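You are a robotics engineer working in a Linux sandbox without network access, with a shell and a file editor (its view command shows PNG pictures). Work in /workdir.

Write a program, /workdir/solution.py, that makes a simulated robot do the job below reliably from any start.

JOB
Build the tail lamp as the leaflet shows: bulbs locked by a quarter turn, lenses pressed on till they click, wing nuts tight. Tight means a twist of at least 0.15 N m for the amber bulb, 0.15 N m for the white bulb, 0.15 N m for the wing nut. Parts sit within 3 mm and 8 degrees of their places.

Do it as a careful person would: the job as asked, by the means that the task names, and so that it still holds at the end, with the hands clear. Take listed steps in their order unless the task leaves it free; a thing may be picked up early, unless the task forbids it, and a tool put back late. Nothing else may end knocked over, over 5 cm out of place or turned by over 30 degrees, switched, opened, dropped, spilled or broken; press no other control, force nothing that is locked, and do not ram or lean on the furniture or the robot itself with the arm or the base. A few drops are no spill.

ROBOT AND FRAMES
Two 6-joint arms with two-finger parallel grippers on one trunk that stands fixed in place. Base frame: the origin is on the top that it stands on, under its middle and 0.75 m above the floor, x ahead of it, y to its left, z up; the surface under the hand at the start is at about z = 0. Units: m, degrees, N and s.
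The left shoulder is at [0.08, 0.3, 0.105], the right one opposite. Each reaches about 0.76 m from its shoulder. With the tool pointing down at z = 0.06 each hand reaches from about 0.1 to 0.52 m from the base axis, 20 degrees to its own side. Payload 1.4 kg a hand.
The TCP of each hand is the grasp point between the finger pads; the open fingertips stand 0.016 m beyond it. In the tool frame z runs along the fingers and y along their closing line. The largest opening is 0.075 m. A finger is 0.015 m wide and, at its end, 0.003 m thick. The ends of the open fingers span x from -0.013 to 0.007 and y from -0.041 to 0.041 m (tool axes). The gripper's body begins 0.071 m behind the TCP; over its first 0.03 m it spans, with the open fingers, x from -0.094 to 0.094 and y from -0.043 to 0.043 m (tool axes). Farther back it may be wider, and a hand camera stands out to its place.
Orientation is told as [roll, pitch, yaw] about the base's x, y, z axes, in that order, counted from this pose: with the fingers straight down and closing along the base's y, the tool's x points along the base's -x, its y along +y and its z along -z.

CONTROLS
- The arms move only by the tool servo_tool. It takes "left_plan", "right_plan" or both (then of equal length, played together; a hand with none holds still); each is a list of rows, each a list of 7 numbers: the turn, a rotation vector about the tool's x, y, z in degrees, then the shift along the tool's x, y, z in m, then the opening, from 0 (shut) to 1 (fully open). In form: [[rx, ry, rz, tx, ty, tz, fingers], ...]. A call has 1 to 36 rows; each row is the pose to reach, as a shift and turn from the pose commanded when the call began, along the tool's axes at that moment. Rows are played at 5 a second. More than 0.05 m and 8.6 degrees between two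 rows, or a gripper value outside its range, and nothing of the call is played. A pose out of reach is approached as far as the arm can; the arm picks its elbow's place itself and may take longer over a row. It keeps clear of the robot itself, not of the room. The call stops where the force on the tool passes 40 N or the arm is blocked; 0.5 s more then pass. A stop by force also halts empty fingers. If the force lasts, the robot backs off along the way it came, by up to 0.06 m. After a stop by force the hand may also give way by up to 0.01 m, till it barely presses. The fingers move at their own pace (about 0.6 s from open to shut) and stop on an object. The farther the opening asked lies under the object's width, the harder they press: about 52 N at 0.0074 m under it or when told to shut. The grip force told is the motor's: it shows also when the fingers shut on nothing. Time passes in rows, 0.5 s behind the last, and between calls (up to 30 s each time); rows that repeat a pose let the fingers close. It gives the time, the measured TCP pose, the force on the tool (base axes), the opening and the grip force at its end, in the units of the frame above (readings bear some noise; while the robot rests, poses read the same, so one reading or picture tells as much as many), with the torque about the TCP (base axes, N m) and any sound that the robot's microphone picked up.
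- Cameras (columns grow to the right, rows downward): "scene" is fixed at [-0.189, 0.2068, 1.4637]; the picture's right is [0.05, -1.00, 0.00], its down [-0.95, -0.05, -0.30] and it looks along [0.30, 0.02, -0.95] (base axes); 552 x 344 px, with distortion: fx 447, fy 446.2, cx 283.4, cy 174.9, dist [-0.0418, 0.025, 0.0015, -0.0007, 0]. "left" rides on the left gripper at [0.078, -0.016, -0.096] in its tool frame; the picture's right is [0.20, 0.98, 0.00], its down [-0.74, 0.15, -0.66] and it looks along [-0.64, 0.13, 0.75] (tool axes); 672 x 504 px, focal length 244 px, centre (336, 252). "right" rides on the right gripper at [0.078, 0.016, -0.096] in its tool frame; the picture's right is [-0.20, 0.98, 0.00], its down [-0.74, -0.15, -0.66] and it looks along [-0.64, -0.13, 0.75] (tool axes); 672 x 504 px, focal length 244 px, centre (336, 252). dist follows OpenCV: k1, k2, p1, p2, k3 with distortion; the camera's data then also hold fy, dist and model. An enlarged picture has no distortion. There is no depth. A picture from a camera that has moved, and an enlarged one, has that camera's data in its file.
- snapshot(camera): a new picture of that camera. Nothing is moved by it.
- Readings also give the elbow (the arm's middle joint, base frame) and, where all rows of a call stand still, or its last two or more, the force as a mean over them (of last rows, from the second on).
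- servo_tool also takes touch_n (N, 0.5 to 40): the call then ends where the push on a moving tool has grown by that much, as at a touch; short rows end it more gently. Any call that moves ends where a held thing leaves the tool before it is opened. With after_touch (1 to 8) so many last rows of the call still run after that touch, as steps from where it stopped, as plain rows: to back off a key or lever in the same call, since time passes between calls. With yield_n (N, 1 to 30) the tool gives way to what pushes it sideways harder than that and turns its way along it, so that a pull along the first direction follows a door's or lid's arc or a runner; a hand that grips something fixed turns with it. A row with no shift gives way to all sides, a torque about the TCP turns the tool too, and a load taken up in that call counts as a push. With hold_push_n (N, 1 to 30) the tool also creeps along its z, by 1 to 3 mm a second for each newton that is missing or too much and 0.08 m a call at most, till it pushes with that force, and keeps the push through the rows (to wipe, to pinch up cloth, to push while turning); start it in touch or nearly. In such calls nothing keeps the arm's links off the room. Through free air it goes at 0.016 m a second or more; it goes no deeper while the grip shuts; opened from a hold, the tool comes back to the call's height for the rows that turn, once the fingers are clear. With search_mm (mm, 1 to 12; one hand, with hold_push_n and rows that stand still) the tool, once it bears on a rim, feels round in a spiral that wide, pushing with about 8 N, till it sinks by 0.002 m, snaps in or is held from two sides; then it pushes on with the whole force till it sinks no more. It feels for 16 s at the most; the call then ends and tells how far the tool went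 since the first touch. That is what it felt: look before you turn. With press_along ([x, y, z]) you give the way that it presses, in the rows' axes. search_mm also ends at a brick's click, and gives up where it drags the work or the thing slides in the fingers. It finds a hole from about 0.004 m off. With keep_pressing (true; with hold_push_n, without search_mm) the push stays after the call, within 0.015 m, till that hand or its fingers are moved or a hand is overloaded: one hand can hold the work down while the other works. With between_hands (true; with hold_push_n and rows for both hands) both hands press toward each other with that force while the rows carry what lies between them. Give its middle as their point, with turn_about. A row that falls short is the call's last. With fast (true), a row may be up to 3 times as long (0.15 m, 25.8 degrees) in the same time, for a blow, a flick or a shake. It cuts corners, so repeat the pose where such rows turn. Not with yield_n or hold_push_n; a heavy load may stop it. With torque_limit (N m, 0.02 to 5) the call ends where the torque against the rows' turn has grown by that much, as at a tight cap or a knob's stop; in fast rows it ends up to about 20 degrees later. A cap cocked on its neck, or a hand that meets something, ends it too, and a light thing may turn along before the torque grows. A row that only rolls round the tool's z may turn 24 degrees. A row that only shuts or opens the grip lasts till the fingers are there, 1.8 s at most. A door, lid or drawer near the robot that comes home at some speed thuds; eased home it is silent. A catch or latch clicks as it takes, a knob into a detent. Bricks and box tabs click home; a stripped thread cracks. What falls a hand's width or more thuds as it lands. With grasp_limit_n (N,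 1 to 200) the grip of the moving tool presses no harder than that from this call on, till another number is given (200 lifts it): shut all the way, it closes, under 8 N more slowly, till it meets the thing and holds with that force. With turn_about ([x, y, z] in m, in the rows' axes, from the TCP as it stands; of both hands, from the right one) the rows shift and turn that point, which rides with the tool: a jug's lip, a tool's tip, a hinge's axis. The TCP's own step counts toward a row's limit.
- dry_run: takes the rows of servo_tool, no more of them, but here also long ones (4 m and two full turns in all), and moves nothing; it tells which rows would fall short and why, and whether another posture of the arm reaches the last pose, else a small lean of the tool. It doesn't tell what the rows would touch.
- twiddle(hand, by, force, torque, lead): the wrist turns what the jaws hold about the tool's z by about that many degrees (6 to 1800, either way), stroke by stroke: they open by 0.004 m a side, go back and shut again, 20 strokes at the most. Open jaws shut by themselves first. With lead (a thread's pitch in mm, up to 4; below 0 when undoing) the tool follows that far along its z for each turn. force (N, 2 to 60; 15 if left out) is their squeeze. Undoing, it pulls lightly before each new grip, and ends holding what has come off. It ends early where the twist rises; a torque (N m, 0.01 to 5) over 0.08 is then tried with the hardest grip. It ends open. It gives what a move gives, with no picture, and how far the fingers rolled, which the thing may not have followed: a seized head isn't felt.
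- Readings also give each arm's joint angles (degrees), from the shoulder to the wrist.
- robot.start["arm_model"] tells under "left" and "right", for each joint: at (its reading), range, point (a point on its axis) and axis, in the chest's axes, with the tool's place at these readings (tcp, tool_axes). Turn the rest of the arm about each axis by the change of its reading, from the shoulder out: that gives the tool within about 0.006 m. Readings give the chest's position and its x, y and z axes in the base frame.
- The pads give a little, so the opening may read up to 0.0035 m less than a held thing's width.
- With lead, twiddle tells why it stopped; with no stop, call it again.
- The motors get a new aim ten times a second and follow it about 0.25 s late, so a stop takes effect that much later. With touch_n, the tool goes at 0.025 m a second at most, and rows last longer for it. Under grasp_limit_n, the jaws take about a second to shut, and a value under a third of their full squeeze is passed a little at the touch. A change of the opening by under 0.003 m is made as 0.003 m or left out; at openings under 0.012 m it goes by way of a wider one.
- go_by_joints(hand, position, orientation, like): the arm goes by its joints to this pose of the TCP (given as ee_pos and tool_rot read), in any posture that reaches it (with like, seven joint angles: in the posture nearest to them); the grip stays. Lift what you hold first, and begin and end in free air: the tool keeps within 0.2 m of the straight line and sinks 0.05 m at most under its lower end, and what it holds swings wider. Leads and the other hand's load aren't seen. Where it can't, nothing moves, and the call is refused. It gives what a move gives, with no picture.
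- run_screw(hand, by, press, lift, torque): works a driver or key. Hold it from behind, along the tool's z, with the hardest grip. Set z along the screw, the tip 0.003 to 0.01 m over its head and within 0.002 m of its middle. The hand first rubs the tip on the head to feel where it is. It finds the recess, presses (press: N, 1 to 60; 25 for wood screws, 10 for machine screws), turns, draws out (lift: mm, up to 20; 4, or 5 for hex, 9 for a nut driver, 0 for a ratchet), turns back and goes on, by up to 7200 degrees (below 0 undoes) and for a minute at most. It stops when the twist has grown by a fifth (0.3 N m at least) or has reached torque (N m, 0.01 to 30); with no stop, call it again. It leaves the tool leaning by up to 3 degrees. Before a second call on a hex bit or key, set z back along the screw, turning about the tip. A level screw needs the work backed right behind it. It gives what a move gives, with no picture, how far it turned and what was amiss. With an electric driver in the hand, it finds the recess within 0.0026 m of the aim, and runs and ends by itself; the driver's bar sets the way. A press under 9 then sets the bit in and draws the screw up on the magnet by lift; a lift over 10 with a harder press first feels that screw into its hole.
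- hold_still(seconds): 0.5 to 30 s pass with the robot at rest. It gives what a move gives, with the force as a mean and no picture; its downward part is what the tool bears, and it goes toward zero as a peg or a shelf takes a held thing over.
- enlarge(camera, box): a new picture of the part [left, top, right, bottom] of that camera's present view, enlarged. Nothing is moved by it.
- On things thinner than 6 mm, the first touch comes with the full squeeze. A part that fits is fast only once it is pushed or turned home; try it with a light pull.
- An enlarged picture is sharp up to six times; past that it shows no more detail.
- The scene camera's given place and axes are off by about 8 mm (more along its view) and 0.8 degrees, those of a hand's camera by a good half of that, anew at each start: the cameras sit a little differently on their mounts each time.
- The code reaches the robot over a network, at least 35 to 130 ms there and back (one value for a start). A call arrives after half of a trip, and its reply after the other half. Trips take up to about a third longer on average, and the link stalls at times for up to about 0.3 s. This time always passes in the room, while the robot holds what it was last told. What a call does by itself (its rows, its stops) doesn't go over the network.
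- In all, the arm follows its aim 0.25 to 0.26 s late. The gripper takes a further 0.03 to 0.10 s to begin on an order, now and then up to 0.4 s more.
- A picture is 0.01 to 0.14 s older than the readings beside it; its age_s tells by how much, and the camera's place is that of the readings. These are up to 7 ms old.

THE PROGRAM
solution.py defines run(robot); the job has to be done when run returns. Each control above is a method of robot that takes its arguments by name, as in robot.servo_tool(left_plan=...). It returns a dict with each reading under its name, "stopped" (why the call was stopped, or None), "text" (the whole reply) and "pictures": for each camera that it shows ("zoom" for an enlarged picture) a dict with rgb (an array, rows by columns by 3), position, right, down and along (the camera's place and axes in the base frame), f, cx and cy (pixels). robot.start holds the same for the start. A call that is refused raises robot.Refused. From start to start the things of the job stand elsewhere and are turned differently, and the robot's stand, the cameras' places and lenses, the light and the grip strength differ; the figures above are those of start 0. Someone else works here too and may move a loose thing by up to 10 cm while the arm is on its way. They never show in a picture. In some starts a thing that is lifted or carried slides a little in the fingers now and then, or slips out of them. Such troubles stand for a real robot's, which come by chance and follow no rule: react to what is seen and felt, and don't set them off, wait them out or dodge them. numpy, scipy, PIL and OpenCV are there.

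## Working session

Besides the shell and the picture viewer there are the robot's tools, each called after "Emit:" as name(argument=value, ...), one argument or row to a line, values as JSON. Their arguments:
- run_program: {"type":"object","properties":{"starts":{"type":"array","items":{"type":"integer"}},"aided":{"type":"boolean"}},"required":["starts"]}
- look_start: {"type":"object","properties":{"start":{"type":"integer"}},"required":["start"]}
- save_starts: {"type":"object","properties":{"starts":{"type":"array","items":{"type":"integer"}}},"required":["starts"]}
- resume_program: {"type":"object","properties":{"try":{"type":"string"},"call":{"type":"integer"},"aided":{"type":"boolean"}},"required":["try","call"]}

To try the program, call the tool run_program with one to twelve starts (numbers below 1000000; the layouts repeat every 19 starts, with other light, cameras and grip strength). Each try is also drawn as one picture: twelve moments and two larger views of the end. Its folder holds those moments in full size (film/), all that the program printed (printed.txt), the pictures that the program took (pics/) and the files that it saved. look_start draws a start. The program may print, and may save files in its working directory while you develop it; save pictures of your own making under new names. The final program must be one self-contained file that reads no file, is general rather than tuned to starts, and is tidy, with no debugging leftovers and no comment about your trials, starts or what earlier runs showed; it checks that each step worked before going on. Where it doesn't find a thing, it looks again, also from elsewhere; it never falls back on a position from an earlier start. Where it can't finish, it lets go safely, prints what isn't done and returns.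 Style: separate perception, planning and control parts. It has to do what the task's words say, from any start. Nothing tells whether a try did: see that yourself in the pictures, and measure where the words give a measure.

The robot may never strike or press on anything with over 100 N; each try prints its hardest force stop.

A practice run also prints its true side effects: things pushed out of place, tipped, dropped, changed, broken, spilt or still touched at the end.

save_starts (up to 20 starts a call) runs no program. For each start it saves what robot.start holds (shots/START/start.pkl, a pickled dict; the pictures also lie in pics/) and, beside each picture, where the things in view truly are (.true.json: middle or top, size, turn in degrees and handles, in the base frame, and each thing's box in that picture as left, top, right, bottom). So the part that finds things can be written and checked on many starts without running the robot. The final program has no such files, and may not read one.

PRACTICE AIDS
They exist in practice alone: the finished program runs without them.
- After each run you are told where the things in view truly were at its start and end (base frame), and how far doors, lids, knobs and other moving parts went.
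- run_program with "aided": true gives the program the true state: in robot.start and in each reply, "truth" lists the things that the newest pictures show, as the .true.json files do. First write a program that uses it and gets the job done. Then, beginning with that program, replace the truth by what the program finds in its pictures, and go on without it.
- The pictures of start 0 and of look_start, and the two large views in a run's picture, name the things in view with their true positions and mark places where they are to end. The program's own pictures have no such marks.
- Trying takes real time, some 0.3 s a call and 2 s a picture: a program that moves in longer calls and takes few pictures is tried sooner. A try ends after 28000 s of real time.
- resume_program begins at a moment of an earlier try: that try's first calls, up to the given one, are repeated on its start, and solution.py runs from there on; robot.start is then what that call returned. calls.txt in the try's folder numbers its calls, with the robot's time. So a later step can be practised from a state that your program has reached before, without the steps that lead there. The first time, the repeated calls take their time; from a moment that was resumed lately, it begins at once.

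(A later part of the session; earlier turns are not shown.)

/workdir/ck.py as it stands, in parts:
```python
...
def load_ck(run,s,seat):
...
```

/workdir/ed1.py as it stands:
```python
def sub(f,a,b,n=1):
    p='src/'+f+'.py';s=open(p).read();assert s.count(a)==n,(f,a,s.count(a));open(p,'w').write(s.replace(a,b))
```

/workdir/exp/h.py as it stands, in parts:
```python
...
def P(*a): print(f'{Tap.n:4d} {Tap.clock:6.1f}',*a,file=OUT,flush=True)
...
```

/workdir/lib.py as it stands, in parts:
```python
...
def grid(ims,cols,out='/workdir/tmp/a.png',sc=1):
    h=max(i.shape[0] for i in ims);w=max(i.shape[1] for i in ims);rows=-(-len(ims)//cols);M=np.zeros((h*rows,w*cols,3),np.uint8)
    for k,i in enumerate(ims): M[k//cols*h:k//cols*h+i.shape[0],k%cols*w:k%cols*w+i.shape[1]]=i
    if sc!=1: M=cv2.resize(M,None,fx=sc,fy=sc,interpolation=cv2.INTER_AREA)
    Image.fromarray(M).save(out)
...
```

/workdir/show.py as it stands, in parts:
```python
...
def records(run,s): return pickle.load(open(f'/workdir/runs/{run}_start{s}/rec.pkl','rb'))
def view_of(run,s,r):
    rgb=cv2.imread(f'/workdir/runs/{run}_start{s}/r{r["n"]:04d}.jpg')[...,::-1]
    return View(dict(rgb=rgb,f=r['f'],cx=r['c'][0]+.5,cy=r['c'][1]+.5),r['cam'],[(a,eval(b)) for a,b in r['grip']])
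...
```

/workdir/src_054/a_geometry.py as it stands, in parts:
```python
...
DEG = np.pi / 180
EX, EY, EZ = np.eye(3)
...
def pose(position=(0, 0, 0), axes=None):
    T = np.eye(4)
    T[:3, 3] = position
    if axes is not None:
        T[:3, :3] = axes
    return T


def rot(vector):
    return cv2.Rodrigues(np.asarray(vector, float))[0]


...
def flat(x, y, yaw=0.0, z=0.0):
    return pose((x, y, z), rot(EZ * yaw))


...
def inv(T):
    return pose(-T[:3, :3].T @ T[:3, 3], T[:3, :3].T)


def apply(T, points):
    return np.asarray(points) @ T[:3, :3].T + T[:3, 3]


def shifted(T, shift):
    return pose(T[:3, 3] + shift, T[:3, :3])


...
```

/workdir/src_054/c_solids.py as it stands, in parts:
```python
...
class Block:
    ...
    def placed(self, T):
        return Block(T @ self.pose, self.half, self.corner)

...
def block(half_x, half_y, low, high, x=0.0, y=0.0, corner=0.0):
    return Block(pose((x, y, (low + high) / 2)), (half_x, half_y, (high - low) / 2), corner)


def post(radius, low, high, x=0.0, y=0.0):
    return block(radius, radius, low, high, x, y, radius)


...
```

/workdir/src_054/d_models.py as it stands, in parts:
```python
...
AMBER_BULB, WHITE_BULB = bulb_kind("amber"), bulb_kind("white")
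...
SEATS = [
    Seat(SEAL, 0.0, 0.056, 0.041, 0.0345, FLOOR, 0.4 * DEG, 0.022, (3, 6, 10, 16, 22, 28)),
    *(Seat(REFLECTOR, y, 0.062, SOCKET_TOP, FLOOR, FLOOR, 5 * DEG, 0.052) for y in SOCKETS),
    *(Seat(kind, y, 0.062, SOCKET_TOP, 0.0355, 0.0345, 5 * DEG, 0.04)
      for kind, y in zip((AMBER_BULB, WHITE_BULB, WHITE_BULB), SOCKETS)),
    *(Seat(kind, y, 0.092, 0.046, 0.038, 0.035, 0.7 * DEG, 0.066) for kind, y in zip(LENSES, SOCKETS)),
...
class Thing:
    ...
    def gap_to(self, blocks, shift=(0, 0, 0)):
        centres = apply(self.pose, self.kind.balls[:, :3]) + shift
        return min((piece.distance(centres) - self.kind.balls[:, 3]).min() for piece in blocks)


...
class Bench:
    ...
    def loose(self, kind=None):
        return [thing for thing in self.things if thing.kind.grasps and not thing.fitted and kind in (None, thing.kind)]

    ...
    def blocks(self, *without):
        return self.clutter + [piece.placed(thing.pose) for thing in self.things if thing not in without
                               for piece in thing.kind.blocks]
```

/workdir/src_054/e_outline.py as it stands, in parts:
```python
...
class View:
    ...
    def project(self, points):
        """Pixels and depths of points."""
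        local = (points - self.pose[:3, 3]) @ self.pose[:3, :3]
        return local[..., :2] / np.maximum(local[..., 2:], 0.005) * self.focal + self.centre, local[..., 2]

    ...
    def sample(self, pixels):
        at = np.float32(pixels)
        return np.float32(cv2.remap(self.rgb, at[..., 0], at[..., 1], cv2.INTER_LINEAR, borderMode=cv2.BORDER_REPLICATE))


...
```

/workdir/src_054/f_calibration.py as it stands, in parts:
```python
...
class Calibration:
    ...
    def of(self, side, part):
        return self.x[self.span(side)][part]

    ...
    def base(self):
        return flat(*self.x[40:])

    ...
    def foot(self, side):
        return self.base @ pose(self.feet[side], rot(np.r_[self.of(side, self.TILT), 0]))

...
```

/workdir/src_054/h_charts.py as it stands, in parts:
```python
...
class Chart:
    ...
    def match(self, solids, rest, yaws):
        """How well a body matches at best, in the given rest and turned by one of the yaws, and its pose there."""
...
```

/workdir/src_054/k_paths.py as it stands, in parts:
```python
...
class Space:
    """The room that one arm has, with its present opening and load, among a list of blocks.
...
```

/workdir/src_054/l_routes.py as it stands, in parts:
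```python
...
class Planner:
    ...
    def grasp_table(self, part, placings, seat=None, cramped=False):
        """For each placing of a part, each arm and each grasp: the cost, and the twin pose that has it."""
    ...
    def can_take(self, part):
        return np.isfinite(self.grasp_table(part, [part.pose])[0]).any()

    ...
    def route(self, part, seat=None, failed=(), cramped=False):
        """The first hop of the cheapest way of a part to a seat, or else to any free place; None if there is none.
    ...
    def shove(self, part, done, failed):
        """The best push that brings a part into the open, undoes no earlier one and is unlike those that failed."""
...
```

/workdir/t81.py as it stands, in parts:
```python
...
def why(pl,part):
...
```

View /workdir/tmp/a.png

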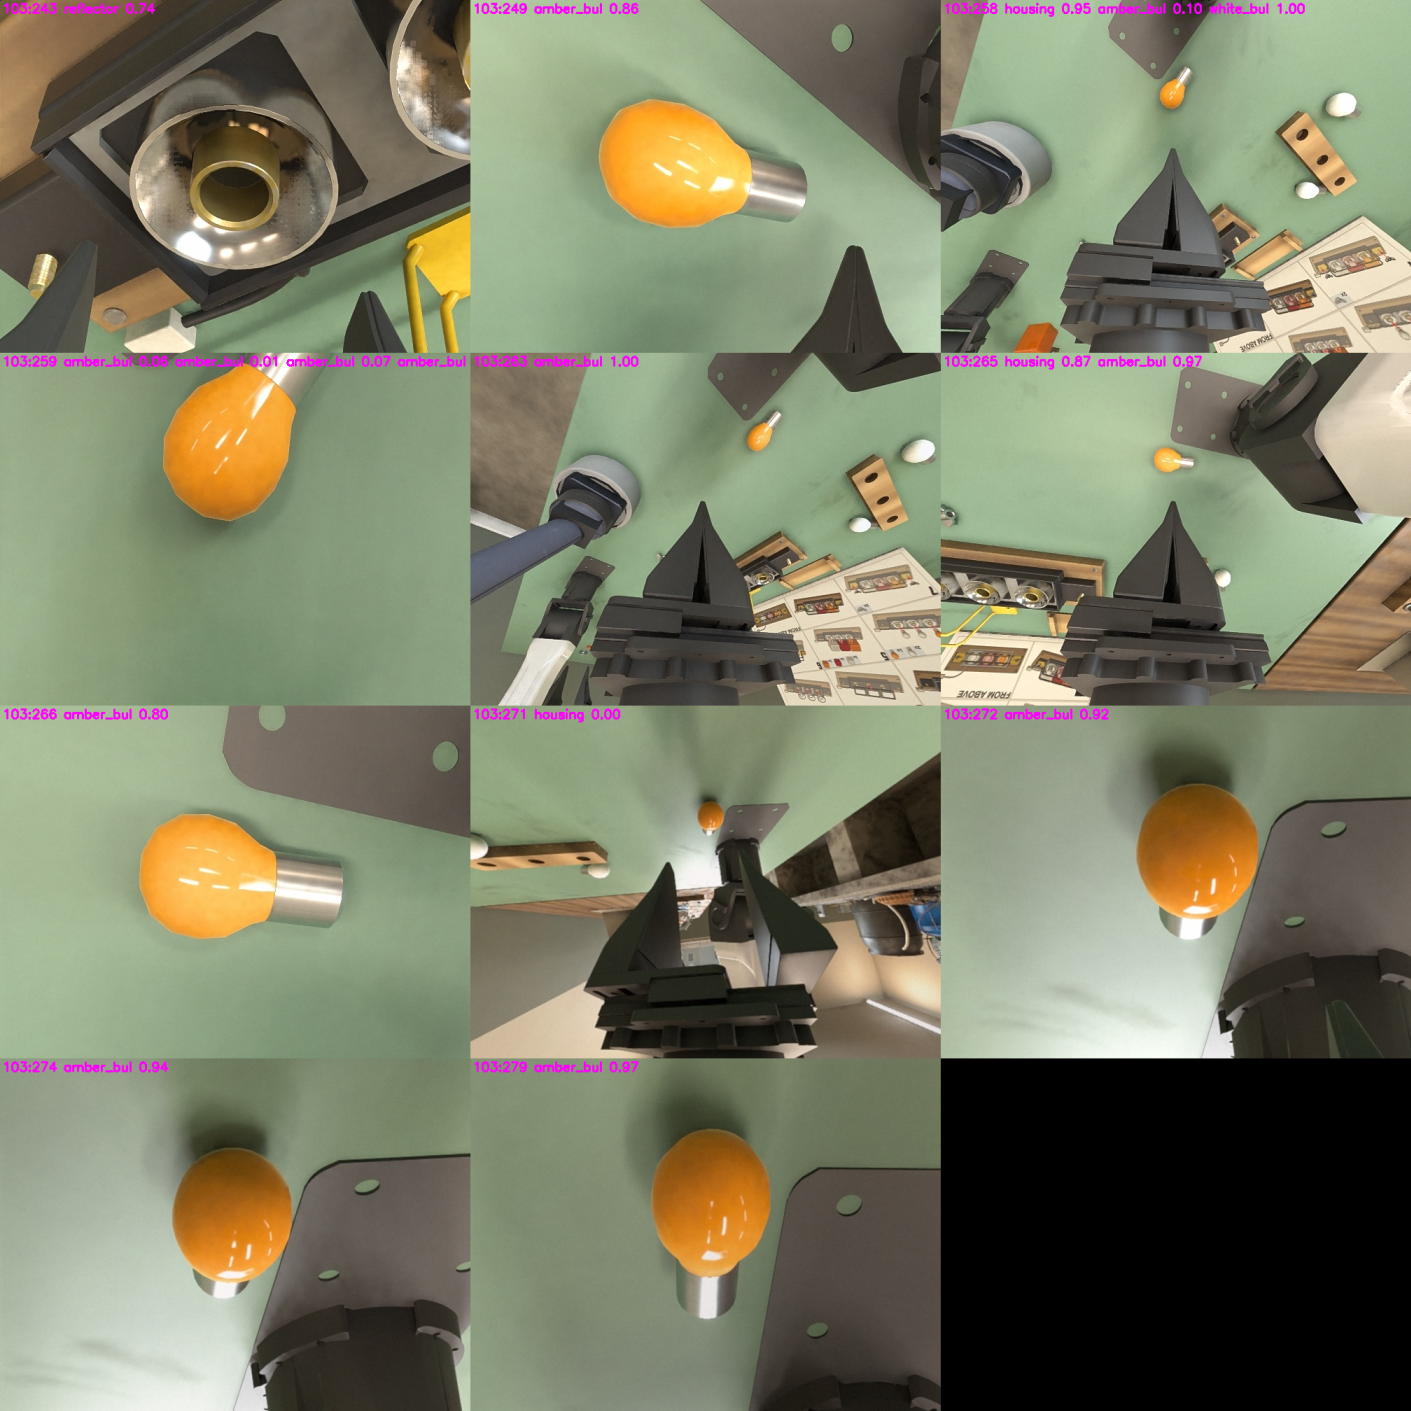

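```bash
cd /workdir && cat > t88.py <<'E'
from t81 import *
from show import records
cal,bench,arms,pl=load_ck('055',103,4);p=bench.loose(AMBER_BULB)[0]
r=[r for r in records('055',103) if r['n']==266][-1];p.pose=r['out'].copy();p.pose[2,3]=AMBER_BULB.rests[0][2,3]
if __name__=='__main__':
    print(apply(inv(cal.base),p.middle)*1e3,np.round(inv(cal.base)[:3,:3]@p.pose[:3,2],2));why(pl,p)
    print('cramped',pl.route(p,SEATS[4],cramped=True) is not None, 'gap',p.gap_to(pl.blocks(p)))
    for k in range(24):
        along=rot(EZ*k*15*DEG)@EX;print(k*15,round(min(p.gap_to(pl.blocks(p),along*run) for run in (.01,.03,.05,.07))*1e3,1),end='; ')
    print(pl.shove(p,[],[]))
E
python3 t88.py; sed -n 60,100p src/d_models.py; cat t82.py; cat t80.py; python3 sm.py 048 84; python3 sm.py 046 65
```

```text
[106.34 213.87  11.33] [ 0.07 -0.98  0.17]
left 79 [-27.  -8. 145.  62. -11. -30.] [('leeway', -12.8), ('feet', -12.6), ('upper', 0.9)]
left 69 [-12. -11. 150.  66. -14. -70.] [('leeway', -16.1), ('feet', -7.5), ('upper', -4.0)]
left 66 [-74.   5. 134.  66.  10. -16.] [('upper', -16.3), ('leeway', -13.1), ('feet', -12.8)]
left 62 [-59.   6. 133.  67.  -9.  26.] [('leeway', -16.6), ('upper', -2.7), ('feet', -0.2)]
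right 51 [ 78.  53.  52.  61.  24. -16.] [('leeway', -16.6), ('feet', -15.6), ('table', 5.8)]
right 48 [79. 42. 73. 41. 13. 14.] [('leeway', -17.4), ('feet', -3.2), ('table', 5.8)]
right 4 [ 82.  26. 111.  -6.  10.  -7.] [('leeway', -17.5), ('feet', -7.6), ('table', -0.2)]
right 6 [ 82.  29. 101.   9.   9.  -8.] [('leeway', -17.6), ('feet', -7.9), ('table', 7.1)]
cramped False gap -0.005645336030475375
0 4.4; 15 4.0; 30 2.9; 45 1.3; 60 -0.8; 75 -3.2; 90 -6.7; 105 -17.1; 120 -17.7; 135 -15.7; 150 -12.9; 165 -12.9; 180 -12.8; 195 -12.9; 210 -12.9; 225 -11.9; 240 -11.2; 255 -8.9; 270 -4.6; 285 -2.3; 300 -0.3; 315 1.6; 330 3.1; 345 4.0; None
         *(Solid(rod(a, b, 0.0024), "dark", False) for a, b in zip(CABLE_WAY, CABLE_WAY[1:]))]
HOUSING = [
    *CABLE,
    Solid(bevelled(0.0477, 0.1498, 0, BOARD_TOP), "wood"),
    Solid(bevelled(0.0197, 0.1418, BOARD_TOP, FLOOR), "dark"),
    Solid(bevelled(0.0327, 0.0947, BOARD_TOP, FLOOR), "dark"),
    *(Solid([(side * (0.032 - inset), y, z) for inset, z in WALL_CUT for y in (-0.094, 0.094)], "dark")
      for side in (-1, 1)),
    *(Solid([(x, side * (0.094 - inset), z) for inset, z in WALL_CUT for x in (-0.032, 0.032)], "dark")
      for side in (-1, 1)),
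    *(Solid(lathe([(0.01, FLOOR), (0.01, SOCKET_TOP)], y=y), "brass") for y in SOCKETS),
    *(Rim(0.01, SOCKET_TOP, (0.7, 0), y) for y in SOCKETS), *(Rim(0.0079, 0.045, (-0.7, 0.7), y) for y in SOCKETS),
    *(Solid(lathe([(0.0029, FLOOR), (0.0029, 0.0437), (0.002, STUD_TOP)], y=y, sides=12), "brass") for y in STUDS),
]
HOUSING_BLOCKS = [
    block(0.048, 0.15, -0.02, BOARD_TOP), block(0.02, 0.142, 0, FLOOR), block(0.033, 0.095, 0, FLOOR),
    *(block(0.0015, 0.094, 0, WALL_TOP, x=x) for x in (-0.0305, 0.0305)),
    *(block(0.032, 0.0015, 0, WALL_TOP, y=y) for y in (-0.0925, 0.0925)),
    *(post(0.01, 0, SOCKET_TOP, y=y) for y in SOCKETS), *(post(0.003, 0, STUD_TOP, y=y) for y in STUDS),
    block(0.008, 0.012, 0, 0.011, 0.07, -0.147), *(beam(a, b, 0.003) for a, b in zip(CABLE_WAY, CABLE_WAY[1:])),
]
TRUNK_BLOCK = post(0.052, -0.02, 0.7, x=-0.012)
FOOT_BLOCKS = [block(0.04, 0.102, -0.02, 0.012), post(0.04, 0, 0.07), post(0.062, 0.055, 0.15)]
# What the robot by itself keeps the guarded balls of a hand off.
TRUNK_FENCE, FOOT_FENCE, SHOULDER_FENCE = post(0.035, -0.05, 0.04), block(0.016, 0.086, -0.05, 0.046), post(0.04, 0.075, 0.135)


def arm_blocks(arm, joints=None):
    T, points, _ = chain(arm.joints if joints is None else joints)
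    points, tool = apply(arm.foot, points), arm.foot @ T
    return [beam(a, b, 0.05) for a, b in zip(points[1:4], points[2:5])] + [
        Block(tool @ pose((-0.005, 0, -0.09)), (0.11, 0.07, 0.11), 0.03)]


def tool_axes(yaw, lean=0.0):
    """Fingers down, turned by yaw, then leant about the closing line; a positive lean lowers the camera."""
    return rot(EZ * yaw) @ TOOL_DOWN @ rot(EY * -lean)


@dataclass
class Grasp:
"""one part displaced by up to 10 cm (only hard cases are printed): python3 t82.py from to"""
from of import *
def case(seed):
    r=np.random.default_rng(seed);s=(ALL+[56])[r.integers(19)];cal,bench,arms=load_layout(s)
    i=r.choice([1,2,3,4,5,6,7,8,9,11,12]);seat=SEATS[i]
    for done in SEATS[:i]:
        L=bench.loose(done.kind)
        if L: p=L[r.integers(len(L))];p.pose=flat(0,done.y,0,done.home);p.fitted=True
    L=bench.loose(seat.kind)
    if not L: return
    p=L[0];bench.things=[t for t in bench.things if t not in L[1:]];T=p.pose
    if T[2,3]>.003 and tilt_of(T)<.3: return
    for _ in range(100):
        a=r.uniform(0,6.28);p.pose=shifted(T,np.r_[np.cos(a),np.sin(a),0]*r.uniform(.04,.1))
        if p.gap_to([b for b in bench.blocks(p)+cal.fixed_blocks() if not isinstance(b,Patch) or b.height!=.05])>.004 and cv2.pointPolygonTest(np.float32(bench.top),p.middle[:2].tolist(),True)>.04: return s,cal,bench,arms,seat,p
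def play(s,cal,bench,arms,seat,part):
    pl=Planner(bench,cal,arms);o='';done=[]
    for k in range(8):
        m=pl.next_move(seat,done,[])
        if m is None: return o+'XXX'
        done.append(m);p=m.part;o+=('' if p is part else '['+p.kind.name+']')+m.arm.side[0]
        if isinstance(m,Shove): o+='SHOVE ';p.pose=shifted(p.pose,m.along*Shove.RUN);continue
        g=Space(m.arm,pl.blocks(p),m.grasp.opening).gaps(m.arm.joints_for(m.start[None]))[0]
        o+=f"{[x is m.grasp for x in p.kind.grasps].index(True)}"+(f'!{g*1e3:.1f}' if g<.0005 else '')+' '
        if m.final: return o
        p.pose=p.kind.settled(m.target)
    return o+'LOOP XXX'
if __name__=='__main__':
    n=0;A=sys.argv[1:]
    for seed in (map(int,A[1:]) if A[0]=='-' else range(int(A[0]),int(A[1]))):
        c=case(seed)
        if not c: continue
        s,cal,bench,arms,seat,p=c;n+=1
        if Planner(bench,cal,arms).can_take(p): continue
        at=np.round(apply(inv(cal.base),p.middle)[:2]*1e3);print(seed,'L',s%19,p.kind.name,at,play(*c),flush=True)
    print('cases',n)
"""map of where a part can be taken (L,R,B) near the robot: python3 t80.py kind yaw"""
from ck import *
cal,bench,arms,pl=load_ck('051',92,0)
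cal.x[:40]=cal.prior[:40]
for a in arms.values(): a.correction=np.eye(4)
bench.things=bench.things[:1];bench.clutter=[]
def show(kind,yaw):
    print(kind.name,yaw);ys=np.arange(.46,-.01,-.02)
    print('     '+''.join(f'{y*100:3.0f}' for y in ys))
    for x in np.arange(.22,-.07,-.02):
        row=''
        for y in ys:
            T=flat(0,0,yaw*DEG)@kind.rests[0];t=Thing(kind,cal.base@shifted(T,(np.r_[x,y,0]-apply(T,kind.middle))*(1,1,0)))
            if t.gap_to([b for b in cal.fixed_blocks()])<0: row+='  #';continue
            c=np.isfinite(pl.grasp_table(t,[t.pose])[0][0]).any(1);row+='  '+'.LRB'[c[0]+2*c[1]]
        print(f'{x*100:4.0f} '+row,flush=True)
if __name__=='__main__':
    for a in sys.argv[1:]:
        k,y=a.split(':');show(globals()[k],float(y))
84(L8) [4@264] 264shove 265<<servo_tool left hand out of reach, approached as far as the arm can: row 16 (row 16: the arm would meet the 265:come_down:the arm could not follow 267shove END 1232 2033.5s rss352 real2178
65(L8) [survey] 120<<servo_tool stopped in row 6 (right hand): the held thing left the tool; the commanded pose is now the measu 120:sink:stopped in row 6 (right hand): the held thing left the tool; 126search wing nut[-14 158shove 170search wing nut[-13 180search white lens[  184shove 187:come_down:the wing nut is not where it was 193shove 204shove 215shove 226shove 237shove 253shove 256:come_down:the wing nut is not where it was END 264 555.8s rss354 real557
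```

```bash
cd /workdir && sed -n 1,56p src/d_models.py && sed -n 96,190p src/d_models.py
```

```text
# ======================================================================================
# Models of the gripper, the station and the parts
# ======================================================================================

FULL_OPENING = 0.075
FINGERTIP, PAD = 0.016, 0.007
# Cuts through a finger, in mm: height over its tip, least and greatest x, inner and outer face from the pad.
FINGER_CUTS = MM * np.array([(0, -3.8, 3.7, 0.6, 2.0), (2, -6.5, 6.3, 0, 2.9), (20, -20, 6.5, 0, 6),
                             (44, -39, 7, 1, 13.5), (58, -65, 7, 1.5, 22), (71, -88, 8, 2, 30)])


def finger_solids(side):
    def cut(height, back, front, inner, outer):
        return [(x, side * y, FINGERTIP - height) for x in (back, front) for y in (inner, outer)]
    cuts = [cut(*row) for row in FINGER_CUTS]
    return [Solid(sum(cuts[:3], []), "finger")] + [Solid(a + b, "finger", False) for a, b in zip(cuts[2:], cuts[3:])]


FINGERS = {side: finger_solids(side) for side in (-1, 1)}
PALM = [Solid(slab(0.045, 0.056, -0.1, -0.064, -0.04), "finger", False)]


def gripper_scene(width):
    """The gripper's solids in the tool frame."""
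    return [(pose(EY * side * width / 2), solids) for side, solids in FINGERS.items()] + [(np.eye(4), PALM)]


def gripper_balls(width):
    """Balls that fill the gripper, in the tool frame; those far from the fingertips have room to spare."""
    rows = []
    for height in MM * np.array([1.5, 7, 14, 22, 31, 41, 52, 63]):
        back, front, _, outer = (np.interp(height, FINGER_CUTS[:, 0], FINGER_CUTS[:, k]) for k in range(1, 5))
        back, front, radius = min(back, -PAD), max(front, PAD), outer / 2
        rows += [beads((back + radius, side * (width / 2 + radius), FINGERTIP - height),
                       (front - radius, side * (width / 2 + radius), FINGERTIP - height),
                       radius + height / 30, max(5 * MM, 1.6 * radius)) for side in (-1, 1)]
    rows += [beads((-0.078, y, -0.074), (-0.006, y, -0.074), 0.02, 0.025) for y in (-0.04, -0.014, 0.014, 0.04)]
    rows += [beads((-0.044, 0, -0.105), (-0.044, 0, -0.135), 0.038, 0.03),
             beads((0.0, 0, -0.12), (0.06, 0, -0.108), 0.018, 0.02),
             beads((0.086, -0.016, -0.105), (0.086, 0.016, -0.105), 0.024, 0.04)]
    return np.vstack(rows)


def guarded_balls(side, width):
    """The hand with the room round it that the robot keeps clear of its own body."""
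    outward = -1 if side == "left" else 1
    body = MM * np.array([(85, 18 * outward, -112, 39), (42, 10 * outward, -114, 33), (-45, 0, -172, 54), (-34, 0, -78, 68)])
    finger = MM * np.array([(0, 1, 3, 34), (-34, 5, -33, 38), (-77, 10, -64, 44), (-4, 15, -60, 39)]) + (0, width / 2, 0, 0)
    return np.vstack([body, finger, finger * (1, -1, 1, 1)])


# The world is the housing's frame: origin on the table under its middle, y toward the amber end, z up.
BOARD_TOP, FLOOR, WALL_TOP, SOCKET_TOP, STUD_TOP = 0.018, 0.032, 0.042, 0.046, 0.045
SOCKETS, STUDS = (0.062, 0.0, -0.062), (0.126, -0.126)
    return rot(EZ * yaw) @ TOOL_DOWN @ rot(EY * -lean)


@dataclass
class Grasp:
    """The tool's pose in a part's frame, the width that it holds and the opening on the way there."""
    tool: np.ndarray
    width: float
    opening: float
    fitting: bool = True
    cost: float = 0.0


def pinch(at, depth, yaw, lean, width, opening, bank=0, aside=0.0, rest=np.eye(4), **more):
    """A grasp whose pads meet at a point, with the fingertips so far beyond it and so far aside.

    Angles are in degrees and count from the upright as the part lies in the given rest.
    """
    axes = rest[:3, :3].T @ tool_axes(yaw * DEG, lean * DEG) @ rot(EX * bank * DEG)
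    return Grasp(pose(at - axes @ (aside - depth / 6, 0, FINGERTIP - depth), axes), width, opening, **more)


@dataclass(eq=False)
class Kind:
    """A kind of thing. Its frame has the origin in the middle of its underside as it is fitted, z up.

    It is looked for in its rests, and may be put down in its stops. Only parts have grasps.
    A part that is screwed in also has grasps to turn it with, in the order of their lean.
    """
    name: str
    solids: list
    blocks: list
    folds: int
    balls: np.ndarray = None
    grasps: list = ()
    squeeze: float = 0.0
    rests: list = (np.eye(4),)
    stops: list = (np.eye(4),)
    standing_solids: list = None
    front: list = None
    turning_grasps: list = ()

    def __post_init__(self):
        points = np.vstack([solid.points for solid in self.solids])
        self.middle = (points.min(0) + points.max(0)) / 2
        self.reach = norm(points - self.middle).max()

    def looks(self, T):
        return self.standing_solids if self.standing_solids and tilt_of(T) < 45 * DEG else self.solids

    def period(self, T):
        """After what turn about the upright it looks the same again."""
        return 2 * np.pi if tilt_of(T) > 30 * DEG else 2 * np.pi / self.folds if self.folds else 0.0

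    def headings(self, T, step):
        """T turned about the upright through the origin, step by step, till it looks the same again."""
        return [flat(0, 0, yaw) @ T for yaw in np.arange(0, max(self.period(T) - DEG, DEG), step)]

    def twins(self, T):
        """The poses in which the part looks the same as in T; no folds means that it is round."""
        if not self.folds and tilt_of(T) > 30 * DEG:
            across = unit(np.cross(EZ, T[:3, 2]))
            return np.array([pose(T[:3, 3], np.c_[np.cross(y, T[:3, 2]), y, T[:3, 2]]) for y in (across, -across)])
        count = self.folds or 24
        return np.array([T @ flat(0, 0, 2 * np.pi * k / count) for k in range(count)])

    @staticmethod
    def teeters(T):
        return 10 * DEG < tilt_of(T) < 30 * DEG

    def settled(self, T):
        """How a part comes to rest that is let go on the table: from a small tilt it rights itself."""
        return flat(*T[:2, 3], yaw_of(T)) if self.teeters(T) else T


def seal_kind():
    bars = [(0.0022, 0.087, x, 0) for x in (-0.026, 0.026)] + [(0.025, 0.0022, 0, y) for y in (-0.088, 0.088)]
    bars += [(0.027, 0.0073, 0, y) for y in (-0.031, 0.031)]
    rim = [(-0.026, -0.088, 0.0015), (0.026, -0.088, 0.0015), (0.026, 0.088, 0.0015), (-0.026, 0.088, 0.0015)]
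    return Kind("seal", [Solid(slab(a, b, 0, 0.003, x, y), "rubber") for a, b, x, y in bars],
                [block(a, b, 0, 0.003, x, y) for a, b, x, y in bars], 2,
                np.vstack([beads(a, b, 0.002, 0.015) for a, b in zip(rim, rim[1:] + rim[:1])]),
                [pinch((0, y, 0.0015), depth, 0, lean, 0.014, 0.026, cost=cost) for depth, cost in ((0.004, 0), (0.0005, 8))
                 for y in (-0.031, 0.031) for lean in (0, 10, 20, 30)], 30, [pose(EZ * 0.012), np.eye(4)])


def reflector_kind():
    ring = lathe([(0.016, 0.007)], sides=10)
    looks = [Solid(lathe([(0.023, 0), (0.023, 0.014)]), "steel", False), Rim(0.023, 0.014), Rim(0.0218, 0.014),
             Rim(0.0104, 0.003, (-0.69, 0.72)), Rim(0.023, 0, (1, 0))]
    return Kind("reflector", looks, [post(0.023, 0, 0.014)], 0, np.c_[ring, np.full(10, 0.007)],
                [pinch((0, 0, 0.0105), 0.0042 - abs(lean) / 3e4, 0, lean, 0.046, 0.062, fitting=abs(lean) < 20)
                 for lean in (0, 15, -15, 30, -30, 42)], 30)
```

```bash
cd /workdir && cat > t89.py <<'E'
"""what the planner would do with layout 8's bulb at places near the foot: T take, c cramped, S freeing shove, s other shove, X none"""
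from ck import *
from multiprocessing import Pool
cal,bench,arms,pl=load_ck('055',103,4);p=bench.loose(AMBER_BULB)[0]
for a in arms.values(): a.correction=np.eye(4)
def place(x,y,yaw):
    T=flat(0,0,yaw*DEG)@p.kind.rests[0];p.pose=cal.base@shifted(T,(np.r_[x,y,0]-apply(T,p.kind.middle))*(1,1,0));p.pose[2,3]=T[2,3]
def cell(a):
    place(*a)
    if p.gap_to([block(.04,.1,-.02,.0025).placed(cal.foot('left')),post(.04,0,.07).placed(cal.foot('left'))])<-.006: return '#'
    if pl.can_take(p): return 'T'
    c=np.isfinite(pl.grasp_table(p,[p.pose],cramped=True)[0]).any();s=next(filter(None,(pl.shove(p,[],[],*k) for k in KS)),None)
    return ('c' if c else '')+('' if not s else 'S' if s.frees else 's') or 'X'
KS=[()]+([(True,)] if 'cramped' in Planner.shove.__code__.co_varnames else [])
if __name__=='__main__':
    ys=np.arange(.30,.165,-.015);xs=np.arange(.15,.095,-.01)
    with Pool(2) as P:
        for yaw in map(float,sys.argv[1:]):
            r=P.map(cell,[(x,y,yaw) for x in xs for y in ys]);print('yaw',yaw,''.join(f'{y*1e3:4.0f}' for y in ys))
            for i,x in enumerate(xs): print(f'{x*1e3:8.0f} ',''.join(f'{c:>4s}' for c in r[i*len(ys):(i+1)*len(ys)]),flush=True)
E
time OMP_NUM_THREADS=1 OPENBLAS_NUM_THREADS=1 python3 t89.py -80 -30 30 90
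```

```text
yaw -80.0  300 285 270 255 240 225 210 195 180
     150     T   T   T   T   T   T   T   T   T
     140     T   T   T   T   T   T   T   T   T
     130     S  cS  cS  cS   T   T   T   T   T
     120     X   X   X   s   S   S  cS   T   T
     110     X   X   X   X   X   X   s   T   T
     100     #   #   #   X   X   X   X  cs   T
yaw -30.0  300 285 270 255 240 225 210 195 180
     150     T   T   T   T   T   T   T   T   T
     140     T   T  cS  cS   T   T   T   T   T
     130     T   S   S   T   T   T   T   T   T
     120     X   X   X  cS   T   T   T   T   T
     110     #   #   X   X   T   T   T   T   T
     100     #   #   #   X   X   c   T   T   T
yaw 30.0  300 285 270 255 240 225 210 195 180
     150     T   T   T   T   T   T   T   T   T
     140     T   T   T   T   T   T   T   T   T
     130     T   T   T   T   T   T   T   T   T
     120     X   X   X   T   T   T   T   T   T
     110     #   X   X   c   c   T   T   T   T
     100     #   #   X   X   X   c   c   T   T
yaw 90.0  300 285 270 255 240 225 210 195 180
     150     T   T   T   T   T   T   T   T   T
     140     T   T   T   T   T   T   T   T   T
     130     S   S   S   S  cS   T   T   T   T
     120     X   X   X   s   S   S  cS   T   T
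     110     X   X   X   X   X   X   s   S   T
     100     #   #   #   X   X   X   X   s   T
real	2m34.621s
user	4m33.927s
sys	0m0.105s
```

```bash
cd /workdir && cat of.py | cut -c1-260; sed -n 1,66p src/f_calibration.py; cat src/b_kinematics.py | head -30; for d in 030_start27 031_start46 034_start46 035_start46 040_start65 046_start65 048_start84; do echo $d; grep -h 'amber bulb' runs/$d/out.txt | grep -E 'next_move' | head -4 | cut -c1-170; done
```

```text
"""offline job from a recorded survey"""
from sv import *
class NoRobot: start=None
def blank_arm(cal,side,reading,aim=None,width=.075):
    a=Arm.__new__(Arm);a.side,a.calibration,a.reading,a.aim,a.width,a.opening,a.load,a.correction=side,cal,reading,reading if aim is None else aim,width,width,None,np.eye(4);return a
def offline(s):
    d=survey(s);cal=Calibration(FEET);cal.fingertips=d['tips'];cal.solve();bench=Bench();eyes=Eyes(None,bench,cal);scout=Scout(bench,cal,eyes)
    shots=[Shot(blank_arm(cal,v['side'],v['reading'],v['aim'],v['width']),blank_arm(cal,SIDES[1-SIDES.index(v['side'])],v['other']),mkview(cal,v)) for v in d['views']]
    return d,cal,bench,scout,shots
KN={k.name:k for k in STOCK+[LAMP]}
def save_layout(s,cal,bench): pickle.dump(dict(cal=cal.__dict__,things=[(t.kind.name,t.pose) for t in bench.things],top=bench.top,clutter=[(type(c).__name__,c.__dict__) for c in bench.clutter]),open(f'/workdir/tmp/lay{s}.pkl','wb'))
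def load_layout(s):
    d=pickle.load(open(f'/workdir/tmp/lay{s}.pkl','rb'));cal=Calibration(FEET);cal.__dict__.update(d['cal']);bench=Bench();bench.things+=[Thing(KN[n],T) for n,T in d['things'][1:]];bench.top=d['top']
    for n,v in d['clutter']:
        c=globals()[n].__new__(globals()[n]);c.__dict__.update(v);bench.clutter.append(c)
    arms={k:blank_arm(cal,k,perch(0,.17,.195,15*DEG)) for k in SIDES};return cal,bench,arms
def plot(cal,bench,c=.003,extra=()):
    xs,ys=np.arange(.45,-.42,-c),np.arange(.62,-.8,-c);im=np.full((len(xs),len(ys),3),235,np.uint8)
    def lay(blocks,z,col):
        P=np.stack(np.broadcast_arrays(xs[:,None],ys[None],z),-1)
        if blocks: im[np.min([b.distance(P) for b in blocks],0)<.0015]=col
    for z,col in((.01,(190,190,255)),(.04,(130,130,255)),(.1,(70,70,200)),(.5,(0,0,90))): lay(bench.clutter,z,col)
    lay(cal.fixed_blocks(),.005,(0,0,0))
    for t in bench.things:
        for so in t.kind.looks(t.pose):
            if so.radius:
                p=apply(t.pose,so.points);cv2.fillConvexPoly(im,np.round(cv2.convexHull(np.c_[(.62-p[:,1])/c,(.45-p[:,0])/c].astype(np.float32))).astype(np.int32),[int(v*.85) for v in list(COLOURS.values())[so.material]])
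    for p in extra: cv2.circle(im,(int((.62-p[1])/c),int((.45-p[0])/c)),2,(255,0,255),-1)
    return im


# ======================================================================================
# Perception: where the arms, their cameras and the housing truly are
# ======================================================================================

def weight_torques(q):
    """Rough torques of the arm's own weight on its joints."""
    T, points, axes = chain(q)
    masses = [(points[1:3].mean(0), 1.3, 2), (points[2:4].mean(0), 0.9, 3), (points[4], 0.85, 4),
              (apply(T, (-0.04, 0, -0.09)), 0.7, 6)]
    return sum((np.cross(at - points, -9.81 * mass * EZ) * axes).sum(1) * (np.arange(6) < carried_by)
               for at, mass, carried_by in masses)


class Calibration:
    """Estimates the errors of both arms and the robot's place in the housing's frame.

    An arm has 20 unknowns: joint offsets, sag per N m, the tilt of its foot and a step of its camera mount.
    The last three unknowns are the x, y and yaw of the robot's base.
    """

    OFFSET, SAG, TILT, CAMERA = slice(0, 6), slice(6, 12), slice(12, 14), slice(14, 20)
    USUAL = np.r_[np.zeros(6), np.array([0, 0.03, 0.01, 0.42, 0.4, 0]) * DEG, 0, -0.9 * DEG, np.zeros(6)]
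    SPREAD = np.r_[np.array([1.5, 1.2, 1.2, 1.8, 2.2, 3.0]) * DEG, np.array([0.01, 0.04, 0.05, 0.15, 0.2, 0.01]) * DEG,
                   0.3 * DEG, 0.6 * DEG, [0.4 * DEG] * 3, [4.5 * MM] * 3]
    PLAY = np.array([0.35, 0.05, 0.03, 0.05, 0.12, 0.11])
    SCATTER = np.r_[[0.15 * DEG] * 3, [0.7 * MM] * 3]

    def __init__(self, feet):
        self.feet = feet
        self.prior = np.r_[self.USUAL, self.USUAL, np.zeros(3)]
        self.spread = np.r_[self.SPREAD, self.SPREAD, 0.015, 0.015, 3 * DEG]
        self.x = self.prior.copy()
        self.covariance = np.diag(self.spread ** 2)
        self.sightings, self.fingertips = [], {}

    @staticmethod
    def span(side):
        return slice(20 * SIDES.index(side), 20 * SIDES.index(side) + 20)

    def of(self, side, part):
        return self.x[self.span(side)][part]

    @property
    def base(self):
        return flat(*self.x[40:])

    def start_from(self, base):
        self.sightings = []
        self.prior[40:] = *base[:2, 3], yaw_of(base)
        self.x = self.prior.copy()
        self.solve()

    def foot(self, side):
        return self.base @ pose(self.feet[side], rot(np.r_[self.of(side, self.TILT), 0]))

    def fixed_blocks(self):
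        """The robot's trunk and the feet of its arms."""
        return [TRUNK_BLOCK.placed(self.base)] + [piece.placed(self.foot(side)) for side in SIDES for piece in FOOT_BLOCKS]

    def mount(self, side):
        return nudged(MOUNT[side], self.of(side, self.CAMERA))

    def joint_error(self, side, q):
        return self.of(side, self.OFFSET) + self.of(side, self.SAG) * weight_torques(q)


# ======================================================================================
# The arms' kinematics
# ======================================================================================

SHOULDER = np.array([0.02, 0.0, 0.105])
UPPER_ARM = np.array([0.0, 0.0, 0.264])
FOREARM = np.array([0.245, 0.0, 0.06])
WRIST = np.array([0.0, 0.0, -0.074])
TOOL = np.array([0.044, 0.0, 0.1662])
JOINT_LOW = np.array([-148, -88, 2, -88, -88, -118]) * DEG
JOINT_HIGH = np.array([148, 118, 175, 88, 88, 118]) * DEG
JOINT_SIGN = {"left": np.array([-1, 1, 1, 1, 1, -1]), "right": np.array([1, 1, 1, 1, -1, 1])}
JOINT_ZERO = np.array([0, 0, 0, 0, 90, 0])
MOUNT = {
    "left": pose((0.0781, -0.0164, -0.096), rot(EZ * -11.7 * DEG) @ rot(EY * -41.05 * DEG) @ rot(EZ * 90 * DEG)),
    "right": pose((0.0781, 0.016, -0.0955), rot(EZ * 11.7 * DEG) @ rot(EY * -41.05 * DEG) @ rot(EZ * 90 * DEG)),
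}


def chain(q):
    """Tool poses, joint points and joint axes for joint angles q (..., 6), in the frame of the arm's foot."""
    q = np.asarray(q, float)
    swing = axis_turns(2, q[..., 0])
    upper = swing @ axis_turns(1, q[..., 1])
    fore = upper @ axis_turns(1, q[..., 2] - np.pi / 2)
    hand = fore @ axis_turns(1, q[..., 3] - np.pi / 2)
    tool = hand @ axis_turns(0, q[..., 4]) @ TOOL_DOWN @ axis_turns(2, q[..., 5])
    shoulder = swing @ SHOULDER
030_start27
031_start46
 237  337.8    next_move -> HOP amber bulb[-203  260   11] left g35 final=False cost 10.2 to [   0.   80.    0. -226.   98.    7.] q [-49. -14. 144.  66. -11.  57.]
 237  337.8    next_move -> HOP amber bulb[-203  260   11] left g35 final=False cost 10.2 to [   0.   80.    0. -226.   98.    7.] q [-49. -14. 144.  66. -11.  57.]
 247  366.7    next_move -> HOP amber bulb[-207  258   11] left g35 final=False cost 11.8 to [   0.   80.    0. -226.   98.    7.] q [-49. -14. 144.  66. -12.  54.]
 247  366.7    next_move -> HOP amber bulb[-207  258   11] left g35 final=False cost 11.8 to [   0.   80.    0. -226.   98.    7.] q [-49. -14. 144.  66. -12.  55.]
034_start46
035_start46
040_start65
 274  415.7    next_move -> SHOVE amber bulb[-204  259   11] left [ -0. -60.   0.] q [-14.   1. 143.  67.   7. -46.]
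 274  415.7    next_move -> SHOVE amber bulb[-204  259   11] left [ -0. -60.   0.] q [-14.   0. 142.  68.   7. -47.]
 277  431.7    next_move -> SHOVE amber bulb[-204  259   11] left [ -0. -60.   0.] q [-14.   0. 142.  68.   7. -47.]
 277  431.7    next_move -> SHOVE amber bulb[-204  259   11] left [ -0. -60.   0.] q [-14.   0. 142.  68.   7. -47.]
046_start65
048_start84
 264  394.2    next_move -> SHOVE amber bulb[-204  260   11] left [ -0. -60.   0.] q [-14.   1. 142.  67.   7. -46.]
 264  394.2    next_move -> SHOVE amber bulb[-204  260   11] left [ -0. -60.   0.] q [-14.   1. 142.  68.   7. -46.]
 267  411.5    next_move -> SHOVE amber bulb[-204  260   11] left [ -0. -60.   0.] q [-14.   1. 142.  68.   7. -46.]
 267  411.5    next_move -> SHOVE amber bulb[-204  260   11] left [ -0. -60.   0.] q [-14.   1. 142.  68.   7. -46.]
```

```bash
cd /workdir && python3 - <<'E'
from ck import *
import re
rows=[]
for d in sorted(glob.glob('runs/0[45]*_start*')):
    run,s=re.match(r'runs/(\d+)_start(\d+)',d).groups()
    if int(s)%19 not in (8,11,9,7): continue
    try: cal,bench,arms,pl=load_ck(run,s,4)
    except Exception as e: continue
    p=bench.loose(AMBER_BULB)
    rows.append((int(s)%19,run,s,np.round(cal.x[40:]*(1e3,1e3,57.3),1),np.round(apply(inv(cal.base),p[0].middle)[:2]*1e3) if p else None,np.round(cal.of('left',cal.OFFSET)/DEG,1),np.round(cal.of('right',cal.OFFSET)/DEG,1)))
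for r in sorted(rows,key=lambda r:r[0]): print(*r)
E
```

```text
7 040 64 [-315.8  -79.1   -0.7] [165. 231.] [ 0.7  0.8  1.3  2.5 -0.2  0.8] [ 0.3  0.7  0.2  2.2  0.4 -3. ]
7 048 83 [-315.3  -79.4   -0.7] [165. 232.] [ 0.6  0.5  1.5  2.4 -0.1  0.7] [ 0.3  0.5  0.1  2.4  0.5 -3.2]
7 055 102 [-315.5  -78.8   -0.7] [164. 231.] [ 0.7  0.6  1.3  2.5 -0.2  0.8] [ 0.4  0.9  0.1  2.3  0.3 -3. ]
8 040 65 [-325.    19.1   -0.9] [117. 242.] [-0.2  1.3 -0.3  1.5  3.3  1.8] [ 1.4  0.8 -0.3 -0.8 -0.7 -0.5]
8 048 84 [-325.4   18.6   -0.8] [118. 243.] [-0.2  1.3 -0.3  1.5  3.3  1.9] [ 1.2  0.8 -0.3 -0.8 -0.7 -0.9]
8 055 103 [-325.4   18.5   -0.9] [118. 242.] [-0.2  1.4 -0.3  1.4  3.4  1.6] [ 1.3  0.9 -0.3 -0.8 -0.7 -0.4]
9 048 85 [-323.8 -278.5   -1.1] [123. 390.] [ 1.4  0.5  0.7  1.6 -1.5  2.3] [ 0.5 -0.3  0.8 -0.4  2.1  1.8]
9 055 104 [-324.4 -278.2   -1.1] [123. 390.] [ 1.5  0.4  0.6  1.7 -1.5  2.3] [ 0.4 -0.3  0.8 -0.4  2.2  1.8]
11 040 68 [-324.1  -79.9   -0.2] [132. 261.] [ 0.3  0.7  0.4  0.8  0.1 -1.7] [ 0.1  0.5  0.1  0.8 -0.4 -2.3]
11 048 87 [-324.1  -80.1   -0.2] [132. 261.] [ 0.3  0.6  0.7  0.6  0.2 -1.3] [ 0.2  0.6  0.   0.8 -0.4 -2.4]
11 055 106 [-324.2  -80.    -0.2] [132. 261.] [ 0.3  0.8  0.6  0.6  0.2 -1.1] [ 0.2  0.7  0.   0.8 -0.5 -2.5]
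```

```bash
cd /workdir && cat > t90.py <<'E'
from ck import *
from show import records,view_of
cal,bench,arms,pl=load_ck('055',103,4);R=records('055',103);ims=[]
for n in (265,263,274):
    r=[r for r in R if r['n']==n][-1];v=view_of('055',103,r)
    xs,ys=np.arange(.09,-.06,-.0003),np.arange(.02,-.13,-.0003);P=np.stack(np.broadcast_arrays(xs[:,None],ys[None],.002),-1)
    F=cal.foot('left');im=np.uint8(v.sample(v.project(apply(F,P))[0])).copy()
    for x in (.04,.036,0,-.036): k=int((.09-x)/.0003);im[k,::4]=(255,0,0)
    for y in (-.102,-.1,0): k=int((.02-y)/.0003);im[::4,k]=(255,0,0)
    ims.append(im)
grid(ims,3)
E
python3 t90.py
```

```text
(no output)
```

View /workdir/tmp/a.png

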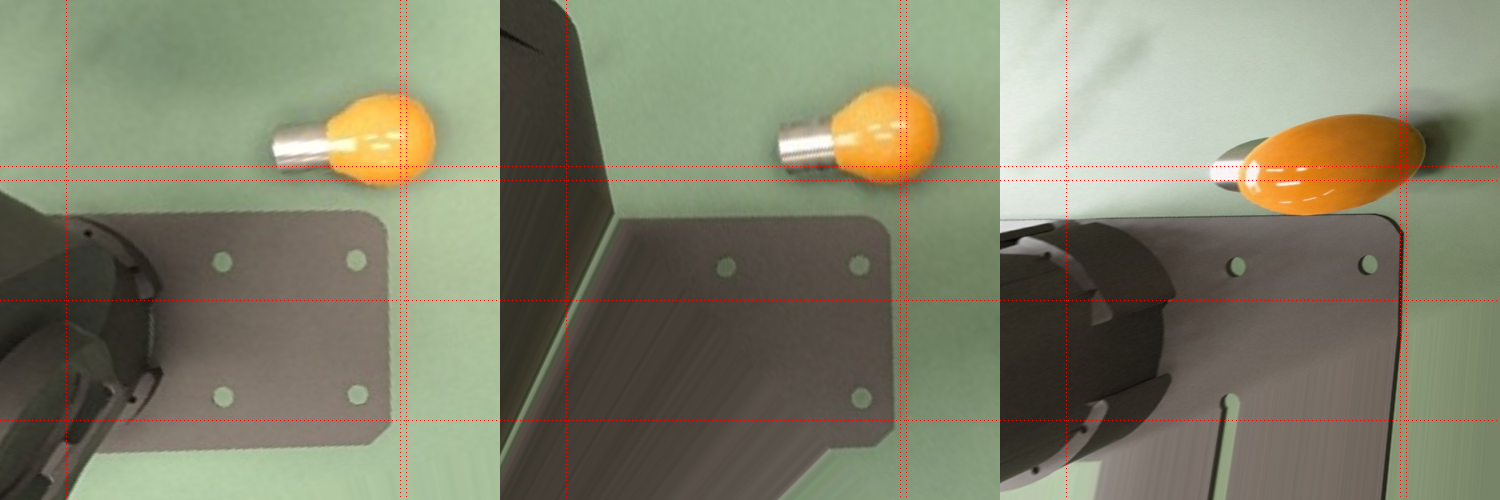

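```bash
cd /workdir && cp -r src src_055 && grep -n 'fixed_blocks\|FOOT_BLOCKS\|Shove.RUN\|\.run_up' src/*.py | cut -c1-170; cat > e14.py <<'E'
from ed1 import sub
sub('d_models','block(0.04, 0.102, -0.02, 0.012)','block(0.04, 0.102, -0.02, 0.002)')
sub('d_models','    for lean in (0, 20, -20):\n','    for lean in (0, 20, -20, 35, -35):\n')
E
python3 e14.py; time OMP_NUM_THREADS=1 OPENBLAS_NUM_THREADS=1 python3 t89.py -80 90; cat > t91.py <<'E'
from t81 import *
cal,bench,arms,pl=load_ck('055',103,4);p=bench.loose(AMBER_BULB)[0];why(pl,p)
E
python3 t91.py
```

```text
src/d_models.py:82:FOOT_BLOCKS = [block(0.04, 0.102, -0.02, 0.012), post(0.04, 0, 0.07), post(0.062, 0.055, 0.15)]
src/f_calibration.py:58:    def fixed_blocks(self):
src/f_calibration.py:60:        return [TRUNK_BLOCK.placed(self.base)] + [piece.placed(self.foot(side)) for side in SIDES for piece in FOOT_BLOCKS]
src/i_scout.py:39:        blocks = self.calibration.fixed_blocks() + arm_blocks(shot.other) + arm_blocks(shot.arm)[:1]
src/i_scout.py:170:        cells = np.min([piece.distance(places) for piece in known + self.calibration.fixed_blocks()], 0) > 0.02
src/l_routes.py:53:        return self.bench.blocks(*without) + self.calibration.fixed_blocks()
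src/l_routes.py:171:            moved = Thing(kind, shifted(part.pose, along * Shove.RUN))
src/l_routes.py:178:                for run in np.array([0.5, 1]) * (run_up + Shove.RUN):
src/n_hands.py:116:        arm.glide(shifted(arm.tool, shove.along * (shove.run_up + Shove.RUN)), 0.006, free=False)
src/n_hands.py:117:        part.pose = shifted(part.pose, shove.along * Shove.RUN)
yaw -80.0  300 285 270 255 240 225 210 195 180
     150     T   T   T   T   T   T   T   T   T
     140     T   T   T   T   T   T   T   T   T
     130    cS  cS  cS  cS   T   T   T   T   T
     120     X   X   X   s   T   T   T   T   T
     110     X   X   X   X   c   c   T   T   T
     100     #   #   #   X   X   X   c   T   T
yaw 90.0  300 285 270 255 240 225 210 195 180
     150     T   T   T   T   T   T   T   T   T
     140     T   T   T   T   T   T   T   T   T
     130     S   T   T   T  cS   T   T   T   T
     120     X   X   X   s   S  cS   T   T   T
     110     X   X   X   X   X   X   s   T   T
     100     #   #   #   X   X   X   X   T   T
left 106 [-45.  15. 132.  70.  -2.  -0.] [('upper', -11.8), ('leeway', -10.8), ('feet', 3.5)]
left 56 [-27. -21. 148.  69. -24.  82.] [('feet', -12.9), ('upper', -12.6), ('leeway', -12.2)]
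left 107 [-31.  17. 132.  70. -11.  11.] [('upper', -14.7), ('leeway', -11.4), ('feet', 3.7)]
left 62 [-45.   3. 137.  67.  -8.  27.] [('leeway', -15.9), ('feet', -11.2), ('upper', -9.9)]
right 90 [77. 39. 81. 24. 18.  1.] [('leeway', -7.0), ('feet', -4.8), ('table', 5.4)]
right 94 [ 77.  50.  58.  52.  31. -54.] [('leeway', -7.1), ('feet', -3.8), ('table', 10.1)]
right 93 [ 75.  52.  56.  50.  34. -31.] [('leeway', -7.7), ('feet', -3.4), ('table', 5.4)]
right 4 [ 78.  33.  98.   2.  22. -19.] [('leeway', -10.4), ('feet', -0.8), ('table', -0.2)]
real	1m54.475s
user	3m20.811s
sys	0m0.045s
```

```bash
cd /workdir && python3 t88.py | head -10 | cut -c1-200; cat > e15.py <<'E'
from ed1 import sub
sub('l_routes','def shove(self, part, done, failed):','def shove(self, part, done, failed, cramped=False):')
sub('l_routes','for k in range(6) for tilt in (15, 30)]','for k in range(6) for tilt in (15, 30, 42)]')
sub('l_routes','Space(arm, self.blocks(), 0.0), starts, hover)','Space(arm, self.blocks(), 0.0, cramped=cramped), starts, hover)')
sub('l_routes','Space(arm, blocks, 0.0), starts + pose','Space(arm, blocks, 0.0, cramped=cramped), starts + pose')
E
python3 e15.py; time OMP_NUM_THREADS=1 OPENBLAS_NUM_THREADS=1 python3 t89.py -80 90 0
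```

```text
[106.34 213.87  11.33] [ 0.07 -0.98  0.17]
left 107 [-46.  19. 128.  71. -13.   9.] [('upper', -3.7), ('leeway', -2.5), ('table', 6.3)]
left 106 [-59.  17. 128.  71.  -3.  -2.] [('leeway', -7.3), ('upper', -1.4), ('feet', 6.2)]
left 121 [-22.   9. 139.  65. -15. -22.] [('leeway', -9.9), ('upper', -3.8), ('feet', -2.2)]
left 79 [-27.  -8. 145.  62. -11. -30.] [('leeway', -12.8), ('feet', -12.6), ('upper', 0.9)]
right 96 [ 75.  55.  50.  66.  39. -52.] [('leeway', -1.2), ('table', 5.4), ('feet', 10.1)]
right 94 [ 79.  38.  81.  35.  25. -39.] [('leeway', -4.7), ('feet', 6.1), ('table', 10.1)]
right 93 [ 76.  38.  83.  31.  28. -16.] [('leeway', -10.0), ('table', 5.4), ('feet', 7.5)]
right 95 [ 85.  29.  99.  14.   7. -31.] [('leeway', -13.0), ('feet', 0.1), ('trunk', 1.7)]
cramped True gap -0.0006625444592954065
yaw -80.0  300 285 270 255 240 225 210 195 180
     150     T   T   T   T   T   T   T   T   T
     140     T   T   T   T   T   T   T   T   T
     130    cS  cS  cS  cS   T   T   T   T   T
     120     S   S   S   S   T   T   T   T   T
     110     s   s   s   S  cS  cS   T   T   T
     100     #   #   #   X   X   X  cS   T   T
yaw 90.0  300 285 270 255 240 225 210 195 180
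     150     T   T   T   T   T   T   T   T   T
     140     T   T   T   T   T   T   T   T   T
     130     S   T   T   T  cS   T   T   T   T
     120     S   S   s   s   S  cS   T   T   T
     110     s   s   s   s   S   S   S   T   T
     100     #   #   #   X   X   X   S   T   T
yaw 0.0  300 285 270 255 240 225 210 195 180
     150     S   T   T   T   T   T   T   T   T
     140     S  cS   T   T   T   T   T   T   T
     130     S   S   T   T   T   T   T   T   T
     120     S   S   S   T   T   T   T   T   T
     110     #   #   X   c   T   T   T   T   T
     100     #   #   #   X   c   T   T   T   T
real	3m31.745s
user	6m17.963s
sys	0m0.069s
```

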